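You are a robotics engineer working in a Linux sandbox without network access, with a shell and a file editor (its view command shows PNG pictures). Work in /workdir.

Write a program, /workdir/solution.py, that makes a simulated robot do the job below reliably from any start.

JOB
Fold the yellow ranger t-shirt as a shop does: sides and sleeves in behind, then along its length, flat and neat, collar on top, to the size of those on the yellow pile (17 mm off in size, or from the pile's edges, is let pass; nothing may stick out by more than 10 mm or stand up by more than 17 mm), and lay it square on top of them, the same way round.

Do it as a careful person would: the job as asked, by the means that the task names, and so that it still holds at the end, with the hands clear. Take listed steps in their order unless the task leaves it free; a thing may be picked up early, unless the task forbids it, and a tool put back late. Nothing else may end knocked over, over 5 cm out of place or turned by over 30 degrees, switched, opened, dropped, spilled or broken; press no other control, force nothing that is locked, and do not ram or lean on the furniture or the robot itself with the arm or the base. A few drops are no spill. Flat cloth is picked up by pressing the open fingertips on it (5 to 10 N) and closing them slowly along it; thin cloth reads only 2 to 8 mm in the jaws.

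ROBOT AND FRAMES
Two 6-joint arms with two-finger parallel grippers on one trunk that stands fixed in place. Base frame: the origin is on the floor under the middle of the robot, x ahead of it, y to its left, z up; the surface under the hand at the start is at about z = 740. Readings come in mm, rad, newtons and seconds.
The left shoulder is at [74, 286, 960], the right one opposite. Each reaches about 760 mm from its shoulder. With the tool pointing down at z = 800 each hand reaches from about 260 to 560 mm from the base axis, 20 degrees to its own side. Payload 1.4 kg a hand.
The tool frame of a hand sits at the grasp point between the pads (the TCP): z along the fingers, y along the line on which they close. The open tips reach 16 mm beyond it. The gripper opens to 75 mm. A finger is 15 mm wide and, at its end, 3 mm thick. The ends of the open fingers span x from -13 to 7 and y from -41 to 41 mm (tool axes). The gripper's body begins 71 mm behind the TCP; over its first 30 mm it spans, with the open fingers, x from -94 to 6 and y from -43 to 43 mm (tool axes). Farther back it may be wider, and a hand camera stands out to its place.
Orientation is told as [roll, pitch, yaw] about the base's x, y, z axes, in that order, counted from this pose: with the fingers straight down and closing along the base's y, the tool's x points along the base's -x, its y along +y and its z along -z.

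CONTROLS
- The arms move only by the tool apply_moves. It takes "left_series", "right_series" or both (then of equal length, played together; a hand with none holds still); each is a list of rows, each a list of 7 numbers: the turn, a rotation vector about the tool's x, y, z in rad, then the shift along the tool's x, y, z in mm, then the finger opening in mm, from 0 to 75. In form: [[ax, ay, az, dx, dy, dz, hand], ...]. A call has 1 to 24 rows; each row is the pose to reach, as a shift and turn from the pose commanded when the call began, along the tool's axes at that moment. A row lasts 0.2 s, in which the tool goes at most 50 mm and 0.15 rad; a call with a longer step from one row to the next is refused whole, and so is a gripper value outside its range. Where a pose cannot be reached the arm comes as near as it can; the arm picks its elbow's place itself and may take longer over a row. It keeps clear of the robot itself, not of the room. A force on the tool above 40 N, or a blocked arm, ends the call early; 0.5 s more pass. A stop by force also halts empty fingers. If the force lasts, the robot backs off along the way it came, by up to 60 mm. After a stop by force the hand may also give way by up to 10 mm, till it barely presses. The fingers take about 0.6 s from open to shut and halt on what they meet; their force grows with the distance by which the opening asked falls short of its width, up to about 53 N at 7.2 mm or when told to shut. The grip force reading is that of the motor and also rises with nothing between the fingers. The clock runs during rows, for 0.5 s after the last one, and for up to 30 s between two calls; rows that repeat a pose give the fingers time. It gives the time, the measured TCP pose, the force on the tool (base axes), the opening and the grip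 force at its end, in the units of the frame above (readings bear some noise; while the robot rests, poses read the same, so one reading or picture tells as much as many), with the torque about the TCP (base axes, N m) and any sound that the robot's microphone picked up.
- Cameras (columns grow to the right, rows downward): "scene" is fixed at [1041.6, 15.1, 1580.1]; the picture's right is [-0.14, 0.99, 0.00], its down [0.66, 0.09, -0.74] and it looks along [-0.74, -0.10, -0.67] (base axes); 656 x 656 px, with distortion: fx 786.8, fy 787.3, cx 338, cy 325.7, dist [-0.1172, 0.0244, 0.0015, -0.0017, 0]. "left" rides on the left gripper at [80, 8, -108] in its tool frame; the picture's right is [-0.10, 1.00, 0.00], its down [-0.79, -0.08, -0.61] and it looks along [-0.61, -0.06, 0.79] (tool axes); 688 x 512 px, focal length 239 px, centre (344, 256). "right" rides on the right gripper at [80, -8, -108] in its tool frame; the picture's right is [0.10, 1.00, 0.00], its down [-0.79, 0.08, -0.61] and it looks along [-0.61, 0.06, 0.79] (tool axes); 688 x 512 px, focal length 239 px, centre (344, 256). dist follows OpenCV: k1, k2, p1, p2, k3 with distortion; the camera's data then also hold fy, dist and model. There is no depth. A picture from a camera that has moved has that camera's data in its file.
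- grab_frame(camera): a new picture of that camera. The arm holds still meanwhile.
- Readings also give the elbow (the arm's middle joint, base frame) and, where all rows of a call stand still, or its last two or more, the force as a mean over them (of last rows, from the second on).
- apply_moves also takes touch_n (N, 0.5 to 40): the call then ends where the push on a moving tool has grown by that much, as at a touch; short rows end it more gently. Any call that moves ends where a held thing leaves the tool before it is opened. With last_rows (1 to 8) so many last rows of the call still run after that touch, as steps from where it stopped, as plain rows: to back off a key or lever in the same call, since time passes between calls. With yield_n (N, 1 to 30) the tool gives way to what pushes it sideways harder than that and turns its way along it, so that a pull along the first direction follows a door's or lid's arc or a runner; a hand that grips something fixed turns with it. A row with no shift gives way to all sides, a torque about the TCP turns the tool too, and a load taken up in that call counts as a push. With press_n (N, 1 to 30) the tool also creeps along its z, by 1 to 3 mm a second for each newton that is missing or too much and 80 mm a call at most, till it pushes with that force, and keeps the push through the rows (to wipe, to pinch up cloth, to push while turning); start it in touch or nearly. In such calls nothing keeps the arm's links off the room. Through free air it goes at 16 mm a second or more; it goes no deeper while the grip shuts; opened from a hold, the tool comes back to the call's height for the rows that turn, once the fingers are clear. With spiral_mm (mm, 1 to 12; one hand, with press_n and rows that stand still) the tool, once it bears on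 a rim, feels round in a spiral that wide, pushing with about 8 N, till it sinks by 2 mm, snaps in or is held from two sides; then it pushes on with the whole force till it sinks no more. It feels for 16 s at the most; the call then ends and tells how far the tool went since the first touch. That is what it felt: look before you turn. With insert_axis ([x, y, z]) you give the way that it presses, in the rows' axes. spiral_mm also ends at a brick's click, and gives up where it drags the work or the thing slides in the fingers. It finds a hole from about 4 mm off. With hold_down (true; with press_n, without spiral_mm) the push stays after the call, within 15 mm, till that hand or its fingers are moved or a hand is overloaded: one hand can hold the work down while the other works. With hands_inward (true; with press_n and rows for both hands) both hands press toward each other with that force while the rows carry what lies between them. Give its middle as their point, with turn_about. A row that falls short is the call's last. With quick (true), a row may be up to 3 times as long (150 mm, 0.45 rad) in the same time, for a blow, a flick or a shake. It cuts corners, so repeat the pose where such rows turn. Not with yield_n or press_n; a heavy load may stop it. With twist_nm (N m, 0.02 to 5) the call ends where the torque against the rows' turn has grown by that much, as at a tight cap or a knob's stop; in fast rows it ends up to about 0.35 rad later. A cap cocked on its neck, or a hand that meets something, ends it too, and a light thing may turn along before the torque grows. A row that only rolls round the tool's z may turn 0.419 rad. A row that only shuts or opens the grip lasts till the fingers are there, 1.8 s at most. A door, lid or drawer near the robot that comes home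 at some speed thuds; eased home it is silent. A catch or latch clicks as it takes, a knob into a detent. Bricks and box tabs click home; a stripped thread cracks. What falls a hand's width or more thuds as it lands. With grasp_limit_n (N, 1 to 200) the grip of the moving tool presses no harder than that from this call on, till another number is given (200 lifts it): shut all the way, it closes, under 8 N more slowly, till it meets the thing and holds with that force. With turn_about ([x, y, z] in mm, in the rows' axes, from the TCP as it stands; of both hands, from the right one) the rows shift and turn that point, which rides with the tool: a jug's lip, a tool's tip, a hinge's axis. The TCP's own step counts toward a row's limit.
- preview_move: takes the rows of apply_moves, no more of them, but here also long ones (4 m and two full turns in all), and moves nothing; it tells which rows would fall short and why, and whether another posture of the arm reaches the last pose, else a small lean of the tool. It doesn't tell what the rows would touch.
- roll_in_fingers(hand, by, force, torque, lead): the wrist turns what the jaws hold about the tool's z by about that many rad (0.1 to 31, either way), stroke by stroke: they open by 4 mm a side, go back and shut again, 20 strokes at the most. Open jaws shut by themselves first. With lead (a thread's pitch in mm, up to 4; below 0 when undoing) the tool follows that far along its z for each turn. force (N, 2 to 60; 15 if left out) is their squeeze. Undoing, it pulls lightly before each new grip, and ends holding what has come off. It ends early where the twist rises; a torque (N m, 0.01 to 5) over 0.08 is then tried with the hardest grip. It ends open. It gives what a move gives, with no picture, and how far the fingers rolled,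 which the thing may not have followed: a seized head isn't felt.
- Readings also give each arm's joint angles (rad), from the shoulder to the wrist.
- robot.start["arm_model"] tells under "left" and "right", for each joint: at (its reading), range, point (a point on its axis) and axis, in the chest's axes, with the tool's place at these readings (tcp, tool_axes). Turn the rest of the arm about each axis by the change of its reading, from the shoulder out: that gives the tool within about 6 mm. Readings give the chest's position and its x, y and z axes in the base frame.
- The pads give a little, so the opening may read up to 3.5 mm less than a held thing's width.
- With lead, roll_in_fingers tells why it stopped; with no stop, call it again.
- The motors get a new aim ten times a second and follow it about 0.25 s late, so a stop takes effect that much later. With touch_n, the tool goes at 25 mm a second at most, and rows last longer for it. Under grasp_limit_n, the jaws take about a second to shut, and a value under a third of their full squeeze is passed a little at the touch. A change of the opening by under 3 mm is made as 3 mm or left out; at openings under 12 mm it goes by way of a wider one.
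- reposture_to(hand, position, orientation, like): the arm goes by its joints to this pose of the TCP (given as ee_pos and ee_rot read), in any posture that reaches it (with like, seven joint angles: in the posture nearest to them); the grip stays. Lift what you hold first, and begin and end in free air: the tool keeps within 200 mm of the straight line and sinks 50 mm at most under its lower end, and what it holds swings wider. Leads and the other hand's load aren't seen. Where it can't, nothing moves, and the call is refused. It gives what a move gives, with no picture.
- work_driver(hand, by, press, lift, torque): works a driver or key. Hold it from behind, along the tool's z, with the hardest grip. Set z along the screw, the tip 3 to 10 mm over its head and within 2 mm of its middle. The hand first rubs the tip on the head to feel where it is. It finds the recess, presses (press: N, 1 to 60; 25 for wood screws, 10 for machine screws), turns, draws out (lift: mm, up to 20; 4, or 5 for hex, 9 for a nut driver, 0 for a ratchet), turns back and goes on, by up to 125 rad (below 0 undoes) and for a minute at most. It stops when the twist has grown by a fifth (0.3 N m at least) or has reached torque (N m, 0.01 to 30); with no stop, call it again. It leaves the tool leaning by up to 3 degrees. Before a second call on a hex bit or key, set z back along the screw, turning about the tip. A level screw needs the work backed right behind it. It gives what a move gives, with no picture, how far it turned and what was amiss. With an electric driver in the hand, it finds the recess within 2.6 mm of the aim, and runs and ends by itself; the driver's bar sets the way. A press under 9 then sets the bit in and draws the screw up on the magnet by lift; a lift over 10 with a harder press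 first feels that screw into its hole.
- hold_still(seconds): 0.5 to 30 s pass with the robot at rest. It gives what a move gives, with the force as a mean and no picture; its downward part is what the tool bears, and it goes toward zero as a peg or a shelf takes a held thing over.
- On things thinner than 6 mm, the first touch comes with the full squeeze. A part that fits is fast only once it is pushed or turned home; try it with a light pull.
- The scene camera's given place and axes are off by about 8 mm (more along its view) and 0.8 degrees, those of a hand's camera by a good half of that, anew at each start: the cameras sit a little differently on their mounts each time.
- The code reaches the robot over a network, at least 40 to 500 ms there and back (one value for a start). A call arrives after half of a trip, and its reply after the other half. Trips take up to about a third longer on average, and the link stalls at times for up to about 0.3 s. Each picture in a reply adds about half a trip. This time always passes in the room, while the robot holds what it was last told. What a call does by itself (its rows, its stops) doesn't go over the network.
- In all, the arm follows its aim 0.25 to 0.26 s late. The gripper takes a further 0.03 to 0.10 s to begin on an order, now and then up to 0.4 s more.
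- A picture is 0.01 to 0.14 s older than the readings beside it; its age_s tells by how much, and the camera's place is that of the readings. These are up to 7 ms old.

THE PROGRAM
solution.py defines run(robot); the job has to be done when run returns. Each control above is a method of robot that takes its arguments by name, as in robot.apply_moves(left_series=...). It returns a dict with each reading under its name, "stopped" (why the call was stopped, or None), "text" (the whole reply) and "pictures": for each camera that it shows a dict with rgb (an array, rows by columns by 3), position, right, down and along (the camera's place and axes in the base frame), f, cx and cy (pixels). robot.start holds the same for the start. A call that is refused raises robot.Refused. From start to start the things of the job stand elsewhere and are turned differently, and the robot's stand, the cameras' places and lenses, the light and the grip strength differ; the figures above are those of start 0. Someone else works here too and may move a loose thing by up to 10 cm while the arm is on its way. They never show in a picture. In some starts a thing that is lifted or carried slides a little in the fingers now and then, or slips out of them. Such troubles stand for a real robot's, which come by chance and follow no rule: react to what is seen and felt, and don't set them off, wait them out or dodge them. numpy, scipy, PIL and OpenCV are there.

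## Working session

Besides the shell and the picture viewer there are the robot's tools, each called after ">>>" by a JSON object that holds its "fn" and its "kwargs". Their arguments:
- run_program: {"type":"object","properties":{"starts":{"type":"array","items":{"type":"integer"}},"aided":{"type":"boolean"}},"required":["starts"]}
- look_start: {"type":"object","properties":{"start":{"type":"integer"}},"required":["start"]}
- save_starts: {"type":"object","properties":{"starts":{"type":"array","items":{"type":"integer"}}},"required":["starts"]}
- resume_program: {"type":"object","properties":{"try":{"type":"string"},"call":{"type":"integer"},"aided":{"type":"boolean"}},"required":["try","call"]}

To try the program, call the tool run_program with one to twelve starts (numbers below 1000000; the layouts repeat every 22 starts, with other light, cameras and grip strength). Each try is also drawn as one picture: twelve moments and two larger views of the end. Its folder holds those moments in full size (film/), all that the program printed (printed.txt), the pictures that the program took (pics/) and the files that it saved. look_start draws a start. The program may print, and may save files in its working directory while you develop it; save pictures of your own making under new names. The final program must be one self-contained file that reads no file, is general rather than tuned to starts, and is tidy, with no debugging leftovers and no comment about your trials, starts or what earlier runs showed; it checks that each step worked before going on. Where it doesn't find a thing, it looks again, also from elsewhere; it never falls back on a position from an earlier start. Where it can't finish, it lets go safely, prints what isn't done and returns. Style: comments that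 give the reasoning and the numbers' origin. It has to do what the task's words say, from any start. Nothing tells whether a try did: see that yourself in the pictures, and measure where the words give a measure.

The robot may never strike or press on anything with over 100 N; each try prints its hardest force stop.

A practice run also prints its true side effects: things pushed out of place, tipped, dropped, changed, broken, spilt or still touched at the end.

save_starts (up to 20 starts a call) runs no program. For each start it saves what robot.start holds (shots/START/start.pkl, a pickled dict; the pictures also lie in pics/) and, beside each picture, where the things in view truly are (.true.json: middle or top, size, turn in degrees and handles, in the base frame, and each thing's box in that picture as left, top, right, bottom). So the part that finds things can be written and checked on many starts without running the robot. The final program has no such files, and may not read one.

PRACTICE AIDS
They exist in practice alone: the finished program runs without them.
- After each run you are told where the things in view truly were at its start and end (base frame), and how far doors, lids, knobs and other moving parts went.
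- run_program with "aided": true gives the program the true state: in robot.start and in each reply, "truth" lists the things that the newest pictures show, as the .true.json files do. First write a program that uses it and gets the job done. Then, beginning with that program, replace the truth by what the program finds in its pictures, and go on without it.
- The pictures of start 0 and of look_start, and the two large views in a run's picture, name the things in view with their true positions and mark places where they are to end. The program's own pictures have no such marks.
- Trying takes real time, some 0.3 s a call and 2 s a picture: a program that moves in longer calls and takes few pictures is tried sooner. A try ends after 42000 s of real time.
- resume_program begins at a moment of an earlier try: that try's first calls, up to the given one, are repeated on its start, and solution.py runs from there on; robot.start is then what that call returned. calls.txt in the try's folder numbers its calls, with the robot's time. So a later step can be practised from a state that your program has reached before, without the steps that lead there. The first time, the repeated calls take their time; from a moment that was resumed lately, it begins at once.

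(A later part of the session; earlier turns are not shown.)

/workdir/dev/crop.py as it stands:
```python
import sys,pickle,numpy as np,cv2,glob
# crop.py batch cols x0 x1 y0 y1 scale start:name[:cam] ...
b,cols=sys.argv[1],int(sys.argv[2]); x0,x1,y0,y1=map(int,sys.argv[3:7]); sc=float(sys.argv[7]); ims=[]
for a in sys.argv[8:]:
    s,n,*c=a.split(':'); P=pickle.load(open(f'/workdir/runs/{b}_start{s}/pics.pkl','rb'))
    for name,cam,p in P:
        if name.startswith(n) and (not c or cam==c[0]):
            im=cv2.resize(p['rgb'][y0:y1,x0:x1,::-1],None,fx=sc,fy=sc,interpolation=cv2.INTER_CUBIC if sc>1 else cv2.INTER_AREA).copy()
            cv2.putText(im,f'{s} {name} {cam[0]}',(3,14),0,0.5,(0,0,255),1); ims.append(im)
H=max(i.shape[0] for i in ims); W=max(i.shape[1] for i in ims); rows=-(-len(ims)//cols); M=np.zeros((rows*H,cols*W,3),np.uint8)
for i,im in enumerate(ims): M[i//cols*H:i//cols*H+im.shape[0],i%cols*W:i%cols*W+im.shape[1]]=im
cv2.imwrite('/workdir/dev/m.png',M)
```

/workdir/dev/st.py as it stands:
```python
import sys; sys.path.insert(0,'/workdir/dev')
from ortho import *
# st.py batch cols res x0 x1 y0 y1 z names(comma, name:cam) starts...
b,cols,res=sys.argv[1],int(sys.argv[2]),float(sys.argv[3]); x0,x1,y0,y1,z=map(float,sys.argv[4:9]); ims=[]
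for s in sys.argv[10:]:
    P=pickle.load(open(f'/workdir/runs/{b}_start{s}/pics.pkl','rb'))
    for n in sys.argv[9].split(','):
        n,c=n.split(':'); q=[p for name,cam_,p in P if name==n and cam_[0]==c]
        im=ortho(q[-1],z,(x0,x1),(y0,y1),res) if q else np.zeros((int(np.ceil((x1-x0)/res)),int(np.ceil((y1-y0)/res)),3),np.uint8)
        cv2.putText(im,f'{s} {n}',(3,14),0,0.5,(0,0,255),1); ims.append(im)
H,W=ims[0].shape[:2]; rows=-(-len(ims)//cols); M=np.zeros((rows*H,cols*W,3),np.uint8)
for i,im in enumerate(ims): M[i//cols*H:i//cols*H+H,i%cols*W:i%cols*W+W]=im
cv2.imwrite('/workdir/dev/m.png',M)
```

>>> {"fn": "run_program", "kwargs": {"starts": [673,695,717,739,761,783,805,827], "aided": true}}

```text
start 673: the program ran to its end; ended at 95 s after 63 calls; force stops 0; side effects: none; picture: runs/012_start673/film.png
truly, at the start (base frame, mm): yellow ranger t-shirt middle [496.0, 13.0, 742.0], its own corners (two of the hem, then the upper outer ends) [[237.0, 132.0, 742.0], [301.0, -195.0, 742.0], [657.0, -213.0, 743.0], [560.0, 283.0, 743.0]], the middle of its top edge [695.0, 52.0, 742.0], 100% lying open; folded yellow t-shirt middle [450.0, -385.0, 792.0], turned -91.0 degrees; folded yellow t-shirt middle [461.0, -387.0, 771.0], turned -90.0 degrees; folded yellow t-shirt middle [454.0, -383.0, 750.0], turned -93.0 degrees
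truly, at the end (base frame, mm): yellow ranger t-shirt middle [490.0, -378.0, 818.0], its own corners (two of the hem, then the upper outer ends) [[510.0, -354.0, 804.0], [516.0, -427.0, 814.0], [583.0, -400.0, 757.0], [580.0, -339.0, 765.0]], the middle of its top edge [588.0, -379.0, 798.0], 24% lying open; folded yellow t-shirt middle [451.0, -379.0, 792.0], turned -94.0 degrees; folded yellow t-shirt middle [461.0, -385.0, 771.0], turned -92.0 degrees; folded yellow t-shirt middle [454.0, -384.0, 750.0], turned -93.0 degrees

start 695: the program ran to its end; ended at 96 s after 63 calls; force stops 0; side effects: none; picture: runs/012_start695/film.png
truly, at the start (base frame, mm): yellow ranger t-shirt middle [496.0, 13.0, 742.0], its own corners (two of the hem, then the upper outer ends) [[237.0, 132.0, 742.0], [301.0, -195.0, 742.0], [657.0, -213.0, 743.0], [560.0, 283.0, 743.0]], the middle of its top edge [695.0, 52.0, 742.0], 100% lying open; folded yellow t-shirt middle [450.0, -385.0, 792.0], turned -91.0 degrees; folded yellow t-shirt middle [461.0, -387.0, 771.0], turned -90.0 degrees; folded yellow t-shirt middle [454.0, -383.0, 750.0], turned -93.0 degrees
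truly, at the end (base frame, mm): yellow ranger t-shirt middle [466.0, -381.0, 823.0], its own corners (two of the hem, then the upper outer ends) [[483.0, -379.0, 804.0], [495.0, -438.0, 813.0], [516.0, -342.0, 832.0], [529.0, -322.0, 803.0]], the middle of its top edge [546.0, -402.0, 806.0], 26% lying open; folded yellow t-shirt middle [450.0, -385.0, 792.0], turned -91.0 degrees; folded yellow t-shirt middle [461.0, -387.0, 771.0], turned -90.0 degrees; folded yellow t-shirt middle [454.0, -383.0, 750.0], turned -93.0 degrees

start 717: the program ran to its end; ended at 113 s after 63 calls; force stops 0; side effects: none; picture: runs/012_start717/film.png
truly, at the start (base frame, mm): yellow ranger t-shirt middle [496.0, 13.0, 742.0], its own corners (two of the hem, then the upper outer ends) [[237.0, 132.0, 742.0], [301.0, -195.0, 742.0], [657.0, -213.0, 743.0], [560.0, 283.0, 743.0]], the middle of its top edge [695.0, 52.0, 742.0], 100% lying open; folded yellow t-shirt middle [450.0, -385.0, 792.0], turned -91.0 degrees; folded yellow t-shirt middle [461.0, -387.0, 771.0], turned -90.0 degrees; folded yellow t-shirt middle [454.0, -383.0, 750.0], turned -93.0 degrees
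truly, at the end (base frame, mm): yellow ranger t-shirt middle [476.0, -391.0, 812.0], its own corners (two of the hem, then the upper outer ends) [[591.0, -358.0, 795.0], [535.0, -459.0, 810.0], [531.0, -377.0, 830.0], [561.0, -282.0, 741.0]], the middle of its top edge [557.0, -432.0, 787.0], 30% lying open; folded yellow t-shirt middle [438.0, -383.0, 792.0], turned -94.0 degrees; folded yellow t-shirt middle [461.0, -387.0, 771.0], turned -90.0 degrees; folded yellow t-shirt middle [454.0, -383.0, 750.0], turned -93.0 degrees

start 739: the program ran to its end; ended at 109 s after 63 calls; force stops 0; side effects: none; picture: runs/012_start739/film.png
truly, at the start (base frame, mm): yellow ranger t-shirt middle [496.0, 13.0, 742.0], its own corners (two of the hem, then the upper outer ends) [[237.0, 132.0, 742.0], [301.0, -195.0, 742.0], [657.0, -213.0, 743.0], [560.0, 283.0, 743.0]], the middle of its top edge [695.0, 52.0, 742.0], 100% lying open; folded yellow t-shirt middle [450.0, -385.0, 792.0], turned -91.0 degrees; folded yellow t-shirt middle [461.0, -387.0, 771.0], turned -90.0 degrees; folded yellow t-shirt middle [454.0, -383.0, 750.0], turned -93.0 degrees
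truly, at the end (base frame, mm): yellow ranger t-shirt middle [482.0, -384.0, 817.0], its own corners (two of the hem, then the upper outer ends) [[532.0, -342.0, 804.0], [489.0, -399.0, 804.0], [579.0, -432.0, 757.0], [577.0, -334.0, 776.0]], the middle of its top edge [581.0, -389.0, 817.0], 26% lying open; folded yellow t-shirt middle [450.0, -385.0, 792.0], turned -91.0 degrees; folded yellow t-shirt middle [461.0, -387.0, 771.0], turned -90.0 degrees; folded yellow t-shirt middle [454.0, -383.0, 750.0], turned -93.0 degrees

start 761: the program ran to its end; ended at 106 s after 63 calls; force stops 0; side effects: none; picture: runs/012_start761/film.png
truly, at the start (base frame, mm): yellow ranger t-shirt middle [496.0, 13.0, 742.0], its own corners (two of the hem, then the upper outer ends) [[237.0, 132.0, 742.0], [301.0, -195.0, 742.0], [657.0, -213.0, 743.0], [560.0, 283.0, 743.0]], the middle of its top edge [695.0, 52.0, 742.0], 100% lying open; folded yellow t-shirt middle [450.0, -385.0, 792.0], turned -91.0 degrees; folded yellow t-shirt middle [461.0, -387.0, 771.0], turned -90.0 degrees; folded yellow t-shirt middle [454.0, -383.0, 750.0], turned -93.0 degrees
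truly, at the end (base frame, mm): yellow ranger t-shirt middle [458.0, -391.0, 815.0], its own corners (two of the hem, then the upper outer ends) [[554.0, -368.0, 811.0], [531.0, -442.0, 811.0], [524.0, -348.0, 825.0], [524.0, -409.0, 809.0]], the middle of its top edge [568.0, -399.0, 793.0], 26% lying open; folded yellow t-shirt middle [450.0, -385.0, 792.0], turned -91.0 degrees; folded yellow t-shirt middle [461.0, -387.0, 771.0], turned -90.0 degrees; folded yellow t-shirt middle [454.0, -383.0, 750.0], turned -93.0 degrees

start 783: the program ran to its end; ended at 97 s after 63 calls; force stops 0; side effects: none; picture: runs/012_start783/film.png
truly, at the start (base frame, mm): yellow ranger t-shirt middle [496.0, 13.0, 742.0], its own corners (two of the hem, then the upper outer ends) [[237.0, 132.0, 742.0], [301.0, -195.0, 742.0], [657.0, -213.0, 743.0], [560.0, 283.0, 743.0]], the middle of its top edge [695.0, 52.0, 742.0], 100% lying open; folded yellow t-shirt middle [450.0, -385.0, 792.0], turned -91.0 degrees; folded yellow t-shirt middle [461.0, -387.0, 771.0], turned -90.0 degrees; folded yellow t-shirt middle [454.0, -383.0, 750.0], turned -93.0 degrees
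truly, at the end (base frame, mm): yellow ranger t-shirt middle [460.0, -384.0, 815.0], its own corners (two of the hem, then the upper outer ends) [[526.0, -396.0, 804.0], [475.0, -466.0, 808.0], [530.0, -372.0, 806.0], [515.0, -268.0, 741.0]], the middle of its top edge [542.0, -416.0, 804.0], 31% lying open; folded yellow t-shirt middle [450.0, -385.0, 792.0], turned -91.0 degrees; folded yellow t-shirt middle [461.0, -387.0, 771.0], turned -90.0 degrees; folded yellow t-shirt middle [454.0, -383.0, 750.0], turned -93.0 degrees

start 805: the program ran to its end; ended at 95 s after 63 calls; force stops 0; side effects: none; picture: runs/012_start805/film.png
truly, at the start (base frame, mm): yellow ranger t-shirt middle [496.0, 13.0, 742.0], its own corners (two of the hem, then the upper outer ends) [[237.0, 132.0, 742.0], [301.0, -195.0, 742.0], [657.0, -213.0, 743.0], [560.0, 283.0, 743.0]], the middle of its top edge [695.0, 52.0, 742.0], 100% lying open; folded yellow t-shirt middle [450.0, -385.0, 792.0], turned -91.0 degrees; folded yellow t-shirt middle [461.0, -387.0, 771.0], turned -90.0 degrees; folded yellow t-shirt middle [454.0, -383.0, 750.0], turned -93.0 degrees
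truly, at the end (base frame, mm): yellow ranger t-shirt middle [477.0, -379.0, 819.0], its own corners (two of the hem, then the upper outer ends) [[564.0, -296.0, 779.0], [543.0, -434.0, 807.0], [510.0, -323.0, 831.0], [580.0, -301.0, 765.0]], the middle of its top edge [575.0, -389.0, 811.0], 25% lying open; folded yellow t-shirt middle [450.0, -385.0, 792.0], turned -91.0 degrees; folded yellow t-shirt middle [461.0, -387.0, 771.0], turned -90.0 degrees; folded yellow t-shirt middle [454.0, -383.0, 750.0], turned -93.0 degrees

start 827: the program ran to its end; ended at 122 s after 63 calls; force stops 0; side effects: none; picture: runs/012_start827/film.png
truly, at the start (base frame, mm): yellow ranger t-shirt middle [496.0, 13.0, 742.0], its own corners (two of the hem, then the upper outer ends) [[237.0, 132.0, 742.0], [301.0, -195.0, 742.0], [657.0, -212.0, 743.0], [560.0, 283.0, 743.0]], the middle of its top edge [695.0, 52.0, 742.0], 100% lying open; folded yellow t-shirt middle [450.0, -385.0, 792.0], turned -91.0 degrees; folded yellow t-shirt middle [461.0, -387.0, 771.0], turned -90.0 degrees; folded yellow t-shirt middle [455.0, -383.0, 750.0], turned -93.0 degrees
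truly, at the end (base frame, mm): yellow ranger t-shirt middle [475.0, -389.0, 824.0], its own corners (two of the hem, then the upper outer ends) [[512.0, -327.0, 806.0], [497.0, -399.0, 804.0], [574.0, -402.0, 793.0], [573.0, -376.0, 801.0]], the middle of its top edge [565.0, -420.0, 806.0], 24% lying open; folded yellow t-shirt middle [450.0, -385.0, 792.0], turned -91.0 degrees; folded yellow t-shirt middle [461.0, -387.0, 771.0], turned -90.0 degrees; folded yellow t-shirt middle [455.0, -383.0, 750.0], turned -93.0 degrees
```

```bash
cd /workdir; cat > dev/sum.sh <<'E'
b=$1; shift
for s in "$@"; do f=runs/${b}_start$s/log.txt; echo $s $(awk '{for(i=1;i<=NF;i++) {if($i=="PINCH") printf "%s%s:%s ", substr($(i+1),1,1),$(i+2),$(i+6); if($i=="SHOT") n=$(i+1); if($i=="top" && n!~/hang|mid|over|held|down|end2/) printf "%s:%d ", n,$(i+1)}}' $f) $(grep -E "frame|strip" $f | cut -c12-); done
E
bash dev/sum.sh 012 673 695 717 739 761 783 805 827; python3 dev/st.py 012 4 1.4 210 730 -220 360 745 U1:r,U2:r 673 695 717 739 761 783 805 827
```

```text
673 r0:3.1 l0:4.9 U1:764 r0:3.5 l0:3.8 U2:763 r0:3.8 end:849 frame [ 344. -142.] 81.1 sleeve 346.0 -255.0 strip [-104. -83. 87. 95.]
695 r0:4.1 l0:4.1 U1:760 r0:3.8 l0:5.2 U2:770 r0:4.6 end:858 frame [ 342. -140.] 83.9 sleeve 346.0 -255.0 strip [-91. -84. 61. 93.]
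717 r0:3.0 l0:3.6 U1:763 r0:3.0 l0:4.0 U2:769 r0:5.3 end:841 frame [ 343. -143.] 82.3 sleeve 346.0 -256.0 strip [-100. -99. 79. 103.]
739 r0:4.5 l0:3.7 U1:762 r0:3.5 l0:3.9 U2:770 r0:3.1 end:850 frame [ 344. -140.] 83.7 sleeve 347.0 -257.0 strip [-94. -89. 89. 93.]
761 r0:4.1 l0:3.7 U1:761 r0:4.1 l0:3.7 U2:768 r0:5.4 end:843 frame [ 316. -136.] 78.2 sleeve 349.0 -257.0 strip [-98. -79. 76. 83.]
783 r0:4.3 l0:4.3 U1:766 r0:4.1 l0:3.5 U2:769 r0:4.3 end:849 frame [ 341. -124.] 85.4 sleeve 337.0 -261.0 strip [-114. -102. 68. 89.]
805 r0:4.1 l0:5.0 U1:763 r0:2.9 l0:4.3 U2:764 r0:3.6 end:851 frame [ 343. -143.] 82.3 sleeve 348.0 -254.0 strip [-98. -89. 74. 101.]
827 r0:3.2 l0:4.2 U1:761 r0:3.8 l0:4.2 U2:766 r0:4.2 end:858 frame [ 331. -137.] 82.5 sleeve 348.0 -258.0 strip [-103. -65. 78. 92.]
```

View /workdir/dev/m.png

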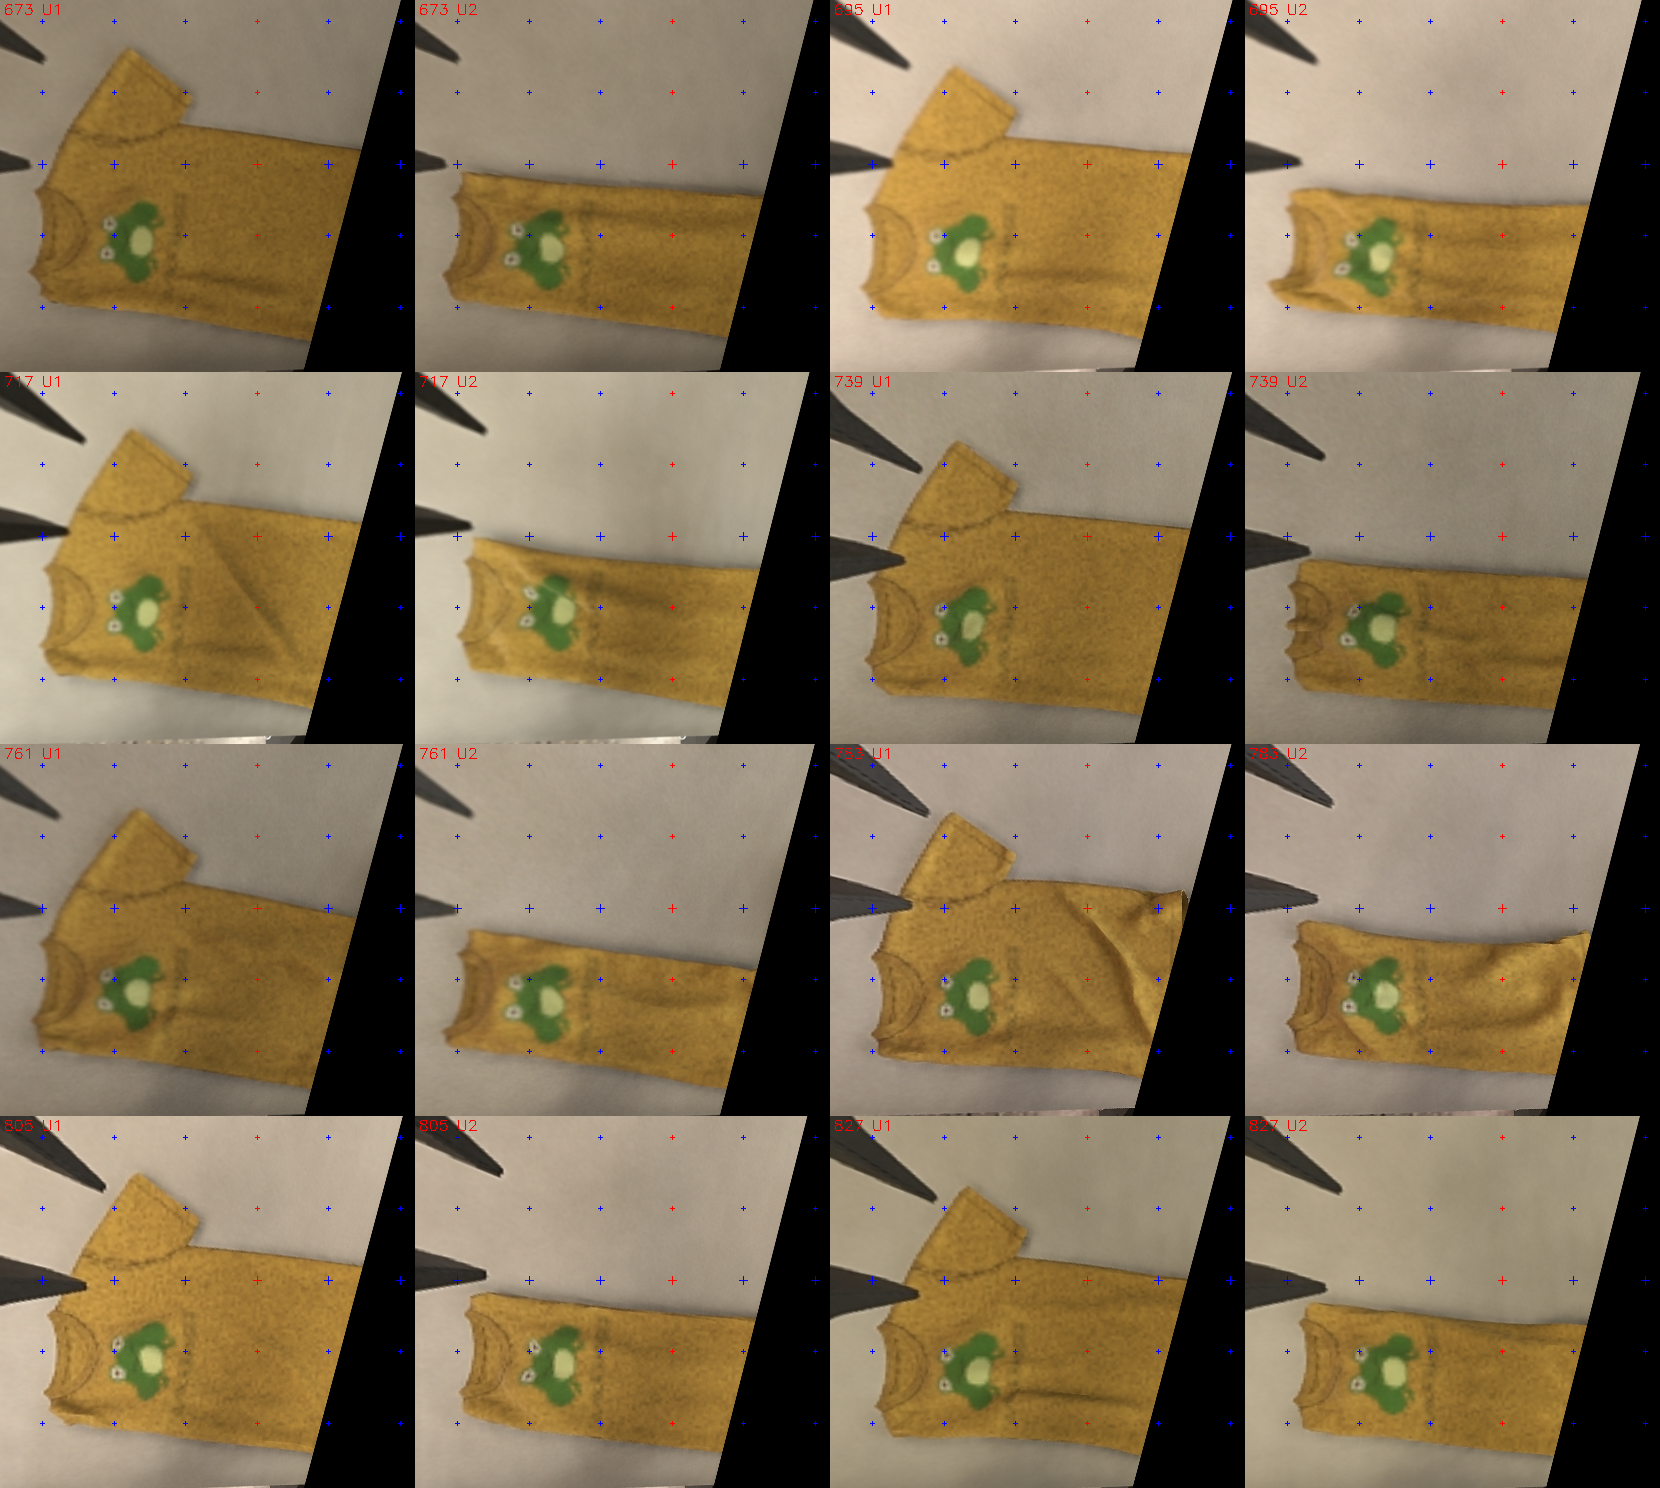

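```bash
cd /workdir; python3 dev/st.py 012 4 0.9 290 650 -560 -210 825 end:r 673 695 717 739 761 783 805 827; cp dev/m.png dev/m2.png; python3 dev/crop.py 012 6 0 656 0 656 0.45 673:mid:scene 673:hangT:scene 673:over:scene 739:mid:scene 739:hangT:scene 739:over:scene 761:mid:scene 761:hangT:scene 761:over:scene 805:mid:scene 805:hangT:scene 805:over:scene
```

```text
(no output)
```

View /workdir/dev/m2.png

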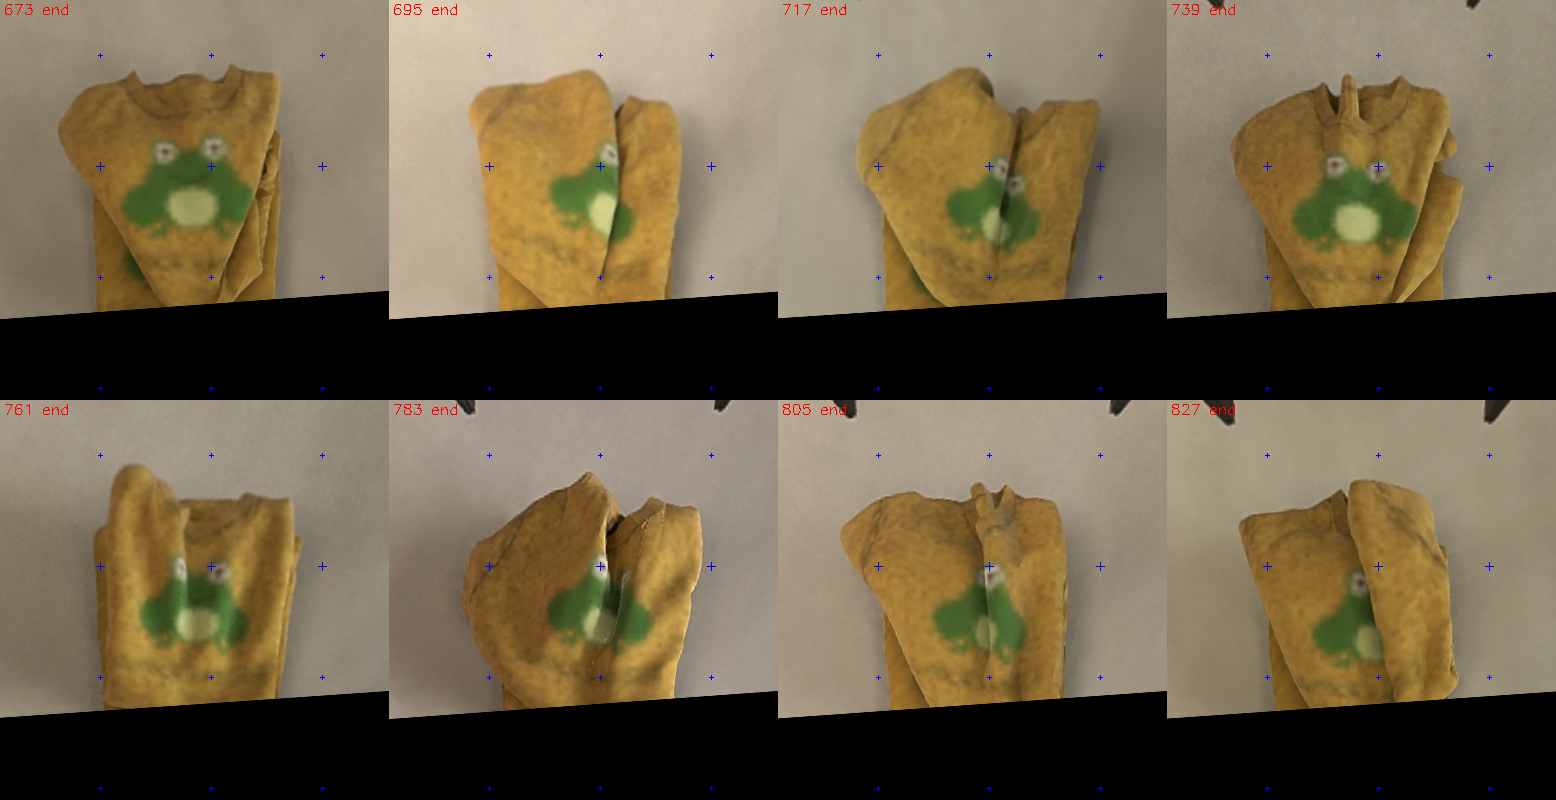

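View /workdir/dev/m.png

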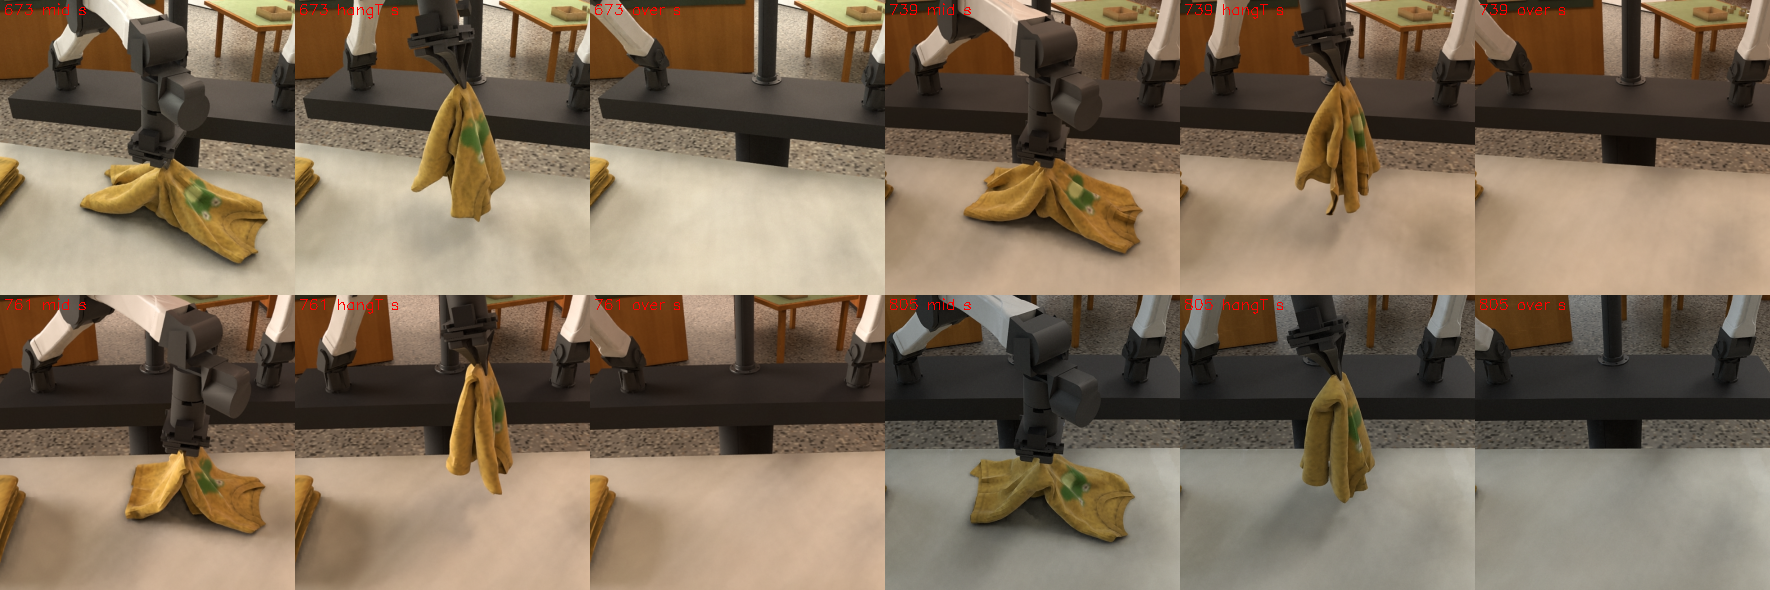

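```bash
cd /workdir; ls; ls dev; wc -l dev/*.py; cat dev/lib1.py
```

```text
dev
pics
runs
shots
solution.py
start0
all2_left.png
all2_right.png
all_left.png
all_right.png
all_scene.png
cal.pkl
crop.py
exp1.py
exp2.py
exp3.py
exp4.py
fake.py
kin.py
lib0.py
lib1.py
m.png
m2.png
mont.py
ortho.py
st.py
sum.sh
t1.py
t2.py
t3.py
t4.py
t5.py
t6.py
tab.py
tab2.py
tab3.py
vis.py
   12 dev/crop.py
  138 dev/exp1.py
   50 dev/exp2.py
  112 dev/exp3.py
   68 dev/exp4.py
   35 dev/fake.py
   34 dev/kin.py
  137 dev/lib0.py
  145 dev/lib1.py
   15 dev/mont.py
   25 dev/ortho.py
   13 dev/st.py
   19 dev/t1.py
   15 dev/t2.py
   31 dev/t3.py
   40 dev/t4.py
   40 dev/t5.py
    6 dev/t6.py
   12 dev/tab.py
   17 dev/tab2.py
   17 dev/tab3.py
   42 dev/vis.py
 1023 total
import os, pickle, re, time
import numpy as np
from scipy.spatial.transform import Rotation as Rot
HANDS=('left','right')
R0=np.diag([-1.,1,-1])
TIP=np.array([-1.,0,16]); Z=np.array([0,0,1.])
rad=np.radians
def rmat(rpy): return Rot.from_euler('xyz',rpy).as_matrix()@R0
def rpy(R): return Rot.from_matrix(R@R0).as_euler('xyz')
def expm(w):
    t=np.linalg.norm(w)
    if t<1e-12: return np.eye(3)
    x,y,z=np.asarray(w)/t; K=np.array([[0,-z,y],[z,0,-x],[-y,x,0]]); return np.eye(3)+np.sin(t)*K+(1-np.cos(t))*K@K
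def logm(R): return Rot.from_matrix(R).as_rotvec()
def unit(a): return np.array([np.cos(a),np.sin(a)])
def perp(u): return np.array([-u[1],u[0]])
def ang(u): return np.arctan2(u[1],u[0])
def wrap(a): return (a+np.pi)%(2*np.pi)-np.pi
BASE={'left':np.array([60.,300]),'right':np.array([60.,-300])}
# key = [x,y,z of the tips, yaw, lean x, lean y]
def pose(k):
    R=expm([k[5],-k[4],0])@expm([0,0,k[3]])@R0
    return k[:3]-R@TIP,R
def joints(h,p,R):
    W=p+R@[-44.1,0,-166.3]; r=W[:2]-BASE[h]; az=ang(r); e=np.r_[unit(az),0]; n=np.array([-e[1],e[0],0]); z=R[:,2]
    d=z-(z@n)*n; d/=np.linalg.norm(d); w=np.array([np.linalg.norm(r)-20-74*(d@e),W[2]-960-74*d[2]]); L=np.linalg.norm(w)
    a,b=264.,252.2
    A=np.arccos(np.clip((a*a+L*L-b*b)/(2*a*L),-1,1)); B=np.arccos(np.clip((a*a+b*b-L*L)/(2*a*b),-1,1))
    q2=np.arctan2(w[0],w[1])-A; q3=np.pi-B+0.240; q4=np.arctan2(d@e,d[2])%(2*np.pi)-q2-q3
    a5=np.cross(n,d); q6=np.arctan2(np.cross(a5,R[:,0])@z,a5@R[:,0])
    return L,np.array([az,q2,q3,q4,np.pi/2+np.arcsin(z@n),q6])
def slack(h,k):
    L,q=joints(h,*pose(k))
    return min((503-L)/200,1.48-abs(q[3]),1.98-abs(q[5]),2.95-q[2],q[1]+1.4)
def key(h,xy,z,yaw,lean=(0,0),level=False,quiet=False):
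    """least extra lean that brings the pose into reach; level: lean only about the closing line"""
    k=np.r_[xy,z,yaw,lean].astype(float); out=(k[:2]-BASE[h])/np.linalg.norm(k[:2]-BASE[h])
    if level: f=unit(yaw); out=f*np.sign(f@out)
    best=None
    for t in np.arange(0,0.8 if level else 1.3,0.035):
        c=k.copy(); c[4:]+=t*out; s=slack(h,c)
        if s>=0: return c
        if best is None or s>best[0]: best=(s,c)
    if not quiet: print('UNREACHABLE',h,np.round(k,2),round(best[0],2))
    return best[1]
def up(k,d): return k+np.r_[0,0,d,0,0,0]
def shift(k,d): return k+np.r_[d,np.zeros(6-len(d))]
def askey(p,R,yaw0=0):
    z=R[:,2]; n=np.hypot(z[0],z[1]); lean=z[:2]/max(n,1e-9)*np.arctan2(n,-z[2]); Y=expm([lean[1],-lean[0],0]).T@R@R0
    return np.r_[p+R@TIP,yaw0+wrap(np.arctan2(Y[1,0],Y[0,0])-yaw0),lean]
class Rig:
    def __init__(s,robot):
        s.robot=robot; s.r=robot.start; s.gap={h:75. for h in HANDS}; s.key={h:askey(*s.meas(h)) for h in HANDS}; s.log=open('log.txt','w'); s.t0=time.time(); s.pics=[]; s.truth=s.r.get('truth')
    def meas(s,h): return np.array(s.r[h+'_ee_pos']),rmat(s.r[h+'_ee_rot'])
    def tip(s,h): p,R=s.meas(h); return p+R@TIP
    def sync(s,h): s.key[h]=askey(*s.meas(h),s.key[h][3])
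    def say(s,*a): print('%5.1f w%4d'%(s.r['t'],time.time()-s.t0),*a,file=s.log,flush=True)
    def note(s,what,hs):
        f=lambda a:','.join('%d'%x for x in np.round(a))
        s.say(what,'|',' | '.join('%s %s e %s r %s F %s g %.1f %.0fN'%(h[0],f(s.tip(h)),f(s.tip(h)-s.key[h][:3]),f(np.degrees(logm(pose(s.key[h])[1].T@s.meas(h)[1]))),f(s.r[h+'_wrist_force']),s.r[h+'_finger_gap'],s.r[h+'_gripper_force']) for h in hs),(s.r['stopped'] or '')[:70],[l[:150] for l in s.r['text'].split('\n') if 'short' in l or 'sound' in l] or '')
    def jump(s,h,k):
        p,R=pose(k)
        try: s.r=s.robot.reposture_to(hand=h,position=p.tolist(),orientation=rpy(R).tolist())
        except s.robot.Refused as e:
            s.say('REFUSED jump',h,k.round(2),preview(s,h,k)['text'][:200]); return s.go({h:k})
        s.key[h]=k.copy(); s.note('jump',[h])
    def play(s,paths,what='play',**kw):
        """paths: hand -> list of (key, gap), one a row"""
        n=len(next(iter(paths.values()))); i=0
        while i<n:
            m=min(24,n-i); args={}
            for h,path in paths.items():
                p0,Ra=pose(s.key[h]); rows=[]
                for k,g in path[i:i+m]:
                    p,R=pose(k); rows.append([*logm(Ra.T@R).tolist(),*(Ra.T@(p-p0)).tolist(),float(g)])
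                args[h+'_series']=rows
            s.r=s.robot.apply_moves(**args,**kw); done=m
            if s.r['stopped']:
                mm=re.search(r'row (\d+)',s.r['stopped']); done=int(mm.group(1)) if mm else m
            for h,path in paths.items(): k,s.gap[h]=path[i+done-1]; s.key[h]=k.copy()
            s.note(what,paths)
            for h in paths:
                if s.r['stopped'] or (h+' hand out of reach' in s.r['text'] and np.linalg.norm(s.tip(h)-s.key[h][:3])>15): s.sync(h)
            if s.r['stopped']:
                if 'left the tool' not in s.r['stopped'] or kw: return False
                rest={h:[k for k,g in path[i+done-1:]] for h,path in paths.items()}
                return s.go(rest,gap={h:path[-1][1] for h,path in paths.items()},what=what+'+')
            i+=m
        return True
    def go(s,keys,speed=150,gap=None,what='go',hold=0,**kw):
        K={h:np.array([s.key[h]]+(list(k) if np.ndim(k)==2 else [k])) for h,k in keys.items()}
        T=0
        for h,k in K.items():
            P=[pose(x) for x in k]
            T=np.maximum(T,[max(np.linalg.norm(b[0]-a[0])/min(speed*.2,42),np.linalg.norm(logm(a[1].T@b[1]))/0.125,1e-3) for a,b in zip(P,P[1:])])
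        T=np.r_[0,np.cumsum(T)]; n=max(1,int(np.ceil(T[-1]))); t=np.r_[np.arange(1,n+1)/n*T[-1],[T[-1]]*hold]
        paths={}
        for h,k in K.items():
            g=s.gap[h] if gap is None else gap[h] if isinstance(gap,dict) else gap
            paths[h]=[(np.array([np.interp(x,T,c) for c in k.T]),g) for x in t]
            w=min(slack(h,k) for k,g in paths[h])
            if w<-0.05: s.say('PATH slack',h,round(w,2))
        return s.play(paths,what,**kw)
    def pinch(s,h,k,op,press=7,anchor=None,tries=3,need=1.0):
        """k: at the cloth's height; the hand is above it"""
        for n in range(tries):
            s.go({h:[up(k,30),up(k,10)] if n==0 else up(k,10)},gap=op,what='hover')
            fix=np.clip(up(k,10)[:3]-s.tip(h),-10,10)
            s.go({h:shift(up(k,2),fix*[.8,.8,.5])},what='trim')
            low=s.key[h].copy(); kw=dict(press_n=press,insert_axis=(pose(low)[1].T@-Z).tolist())
            s.play({h:[(low,op)]*3},'press',**kw)
            a=np.zeros(2) if anchor is None else anchor
            gs=list(np.linspace(op,13,int(round((op-13)/7))+1)[1:])+[0,0]
            ok=s.play({h:[(shift(low,a*(op-g)/2+unit(low[3])*0.7*(i%2==0)),g) for i,g in enumerate(gs)]},'shut',**kw)
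            if not ok: s.play({h:[(s.key[h],0)]*2},'shut2')
            s.deep[h]=ok
            s.say('PINCH',h,n,'op',op,'gap',s.r[h+'_finger_gap'],s.r[h+'_gripper_force'])
            if s.r[h+'_finger_gap']>need: return True
            s.pic('miss',h); s.play({h:[(s.key[h],op)]},'reopen'); s.unload([h],20); op=min(op+8,70); press+=2
        return False
    deep={}
    def unload(s,hs,by=25):
        """rise out of the press, and learn how far the press had taken the command"""
        s.go({h:up(s.key[h],by+(30 if s.deep.get(h) else 0)) for h in hs},what='unload')
        for h in hs:
            if s.deep.get(h): s.key[h][2]=s.tip(h)[2]+4
            s.deep[h]=False
    def pic(s,name,*cams):
        for c in cams:
            r=s.robot.grab_frame(camera=c); s.pics.append((name,c,r['pictures'][c]))
            if r.get('truth') and any('ranger' in t['name'] for t in r['truth']): s.truth=r['truth']
        pickle.dump(s.pics,open('pics.pkl','wb'))
    def shot(s,name,*cams):
        s.pic(name,*cams); t=s.shirt(); f=lambda a:str(np.array(a).astype(int).tolist()).replace(' ','')
        s.say('SHOT',name,'own',f(t['own_corners']),'neck',f(t['neck']),'top',t['top_z'],'open',t['lies_open'],'cor',f(np.array(t['corners'])[:,:2]))
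    def shirt(s): return [t for t in s.truth if 'ranger' in t['name']][0]
START=int(re.search(r'start(\d+)',os.getcwd()).group(1)) if re.search(r'start(\d+)',os.getcwd()) else -1
def run(robot):
    import traceback
    rig=Rig(robot)
    try: main(rig,robot)
    except Exception as e: rig.say(traceback.format_exc()); print('EXC',str(e)[:80])
def preview(rig,h,k):
    p0,Ra=pose(rig.key[h]); p,R=pose(k)
    return rig.robot.preview_move(**{h+'_series':[[*logm(Ra.T@R).tolist(),*(Ra.T@(p-p0)).tolist(),rig.gap[h]]]})
```

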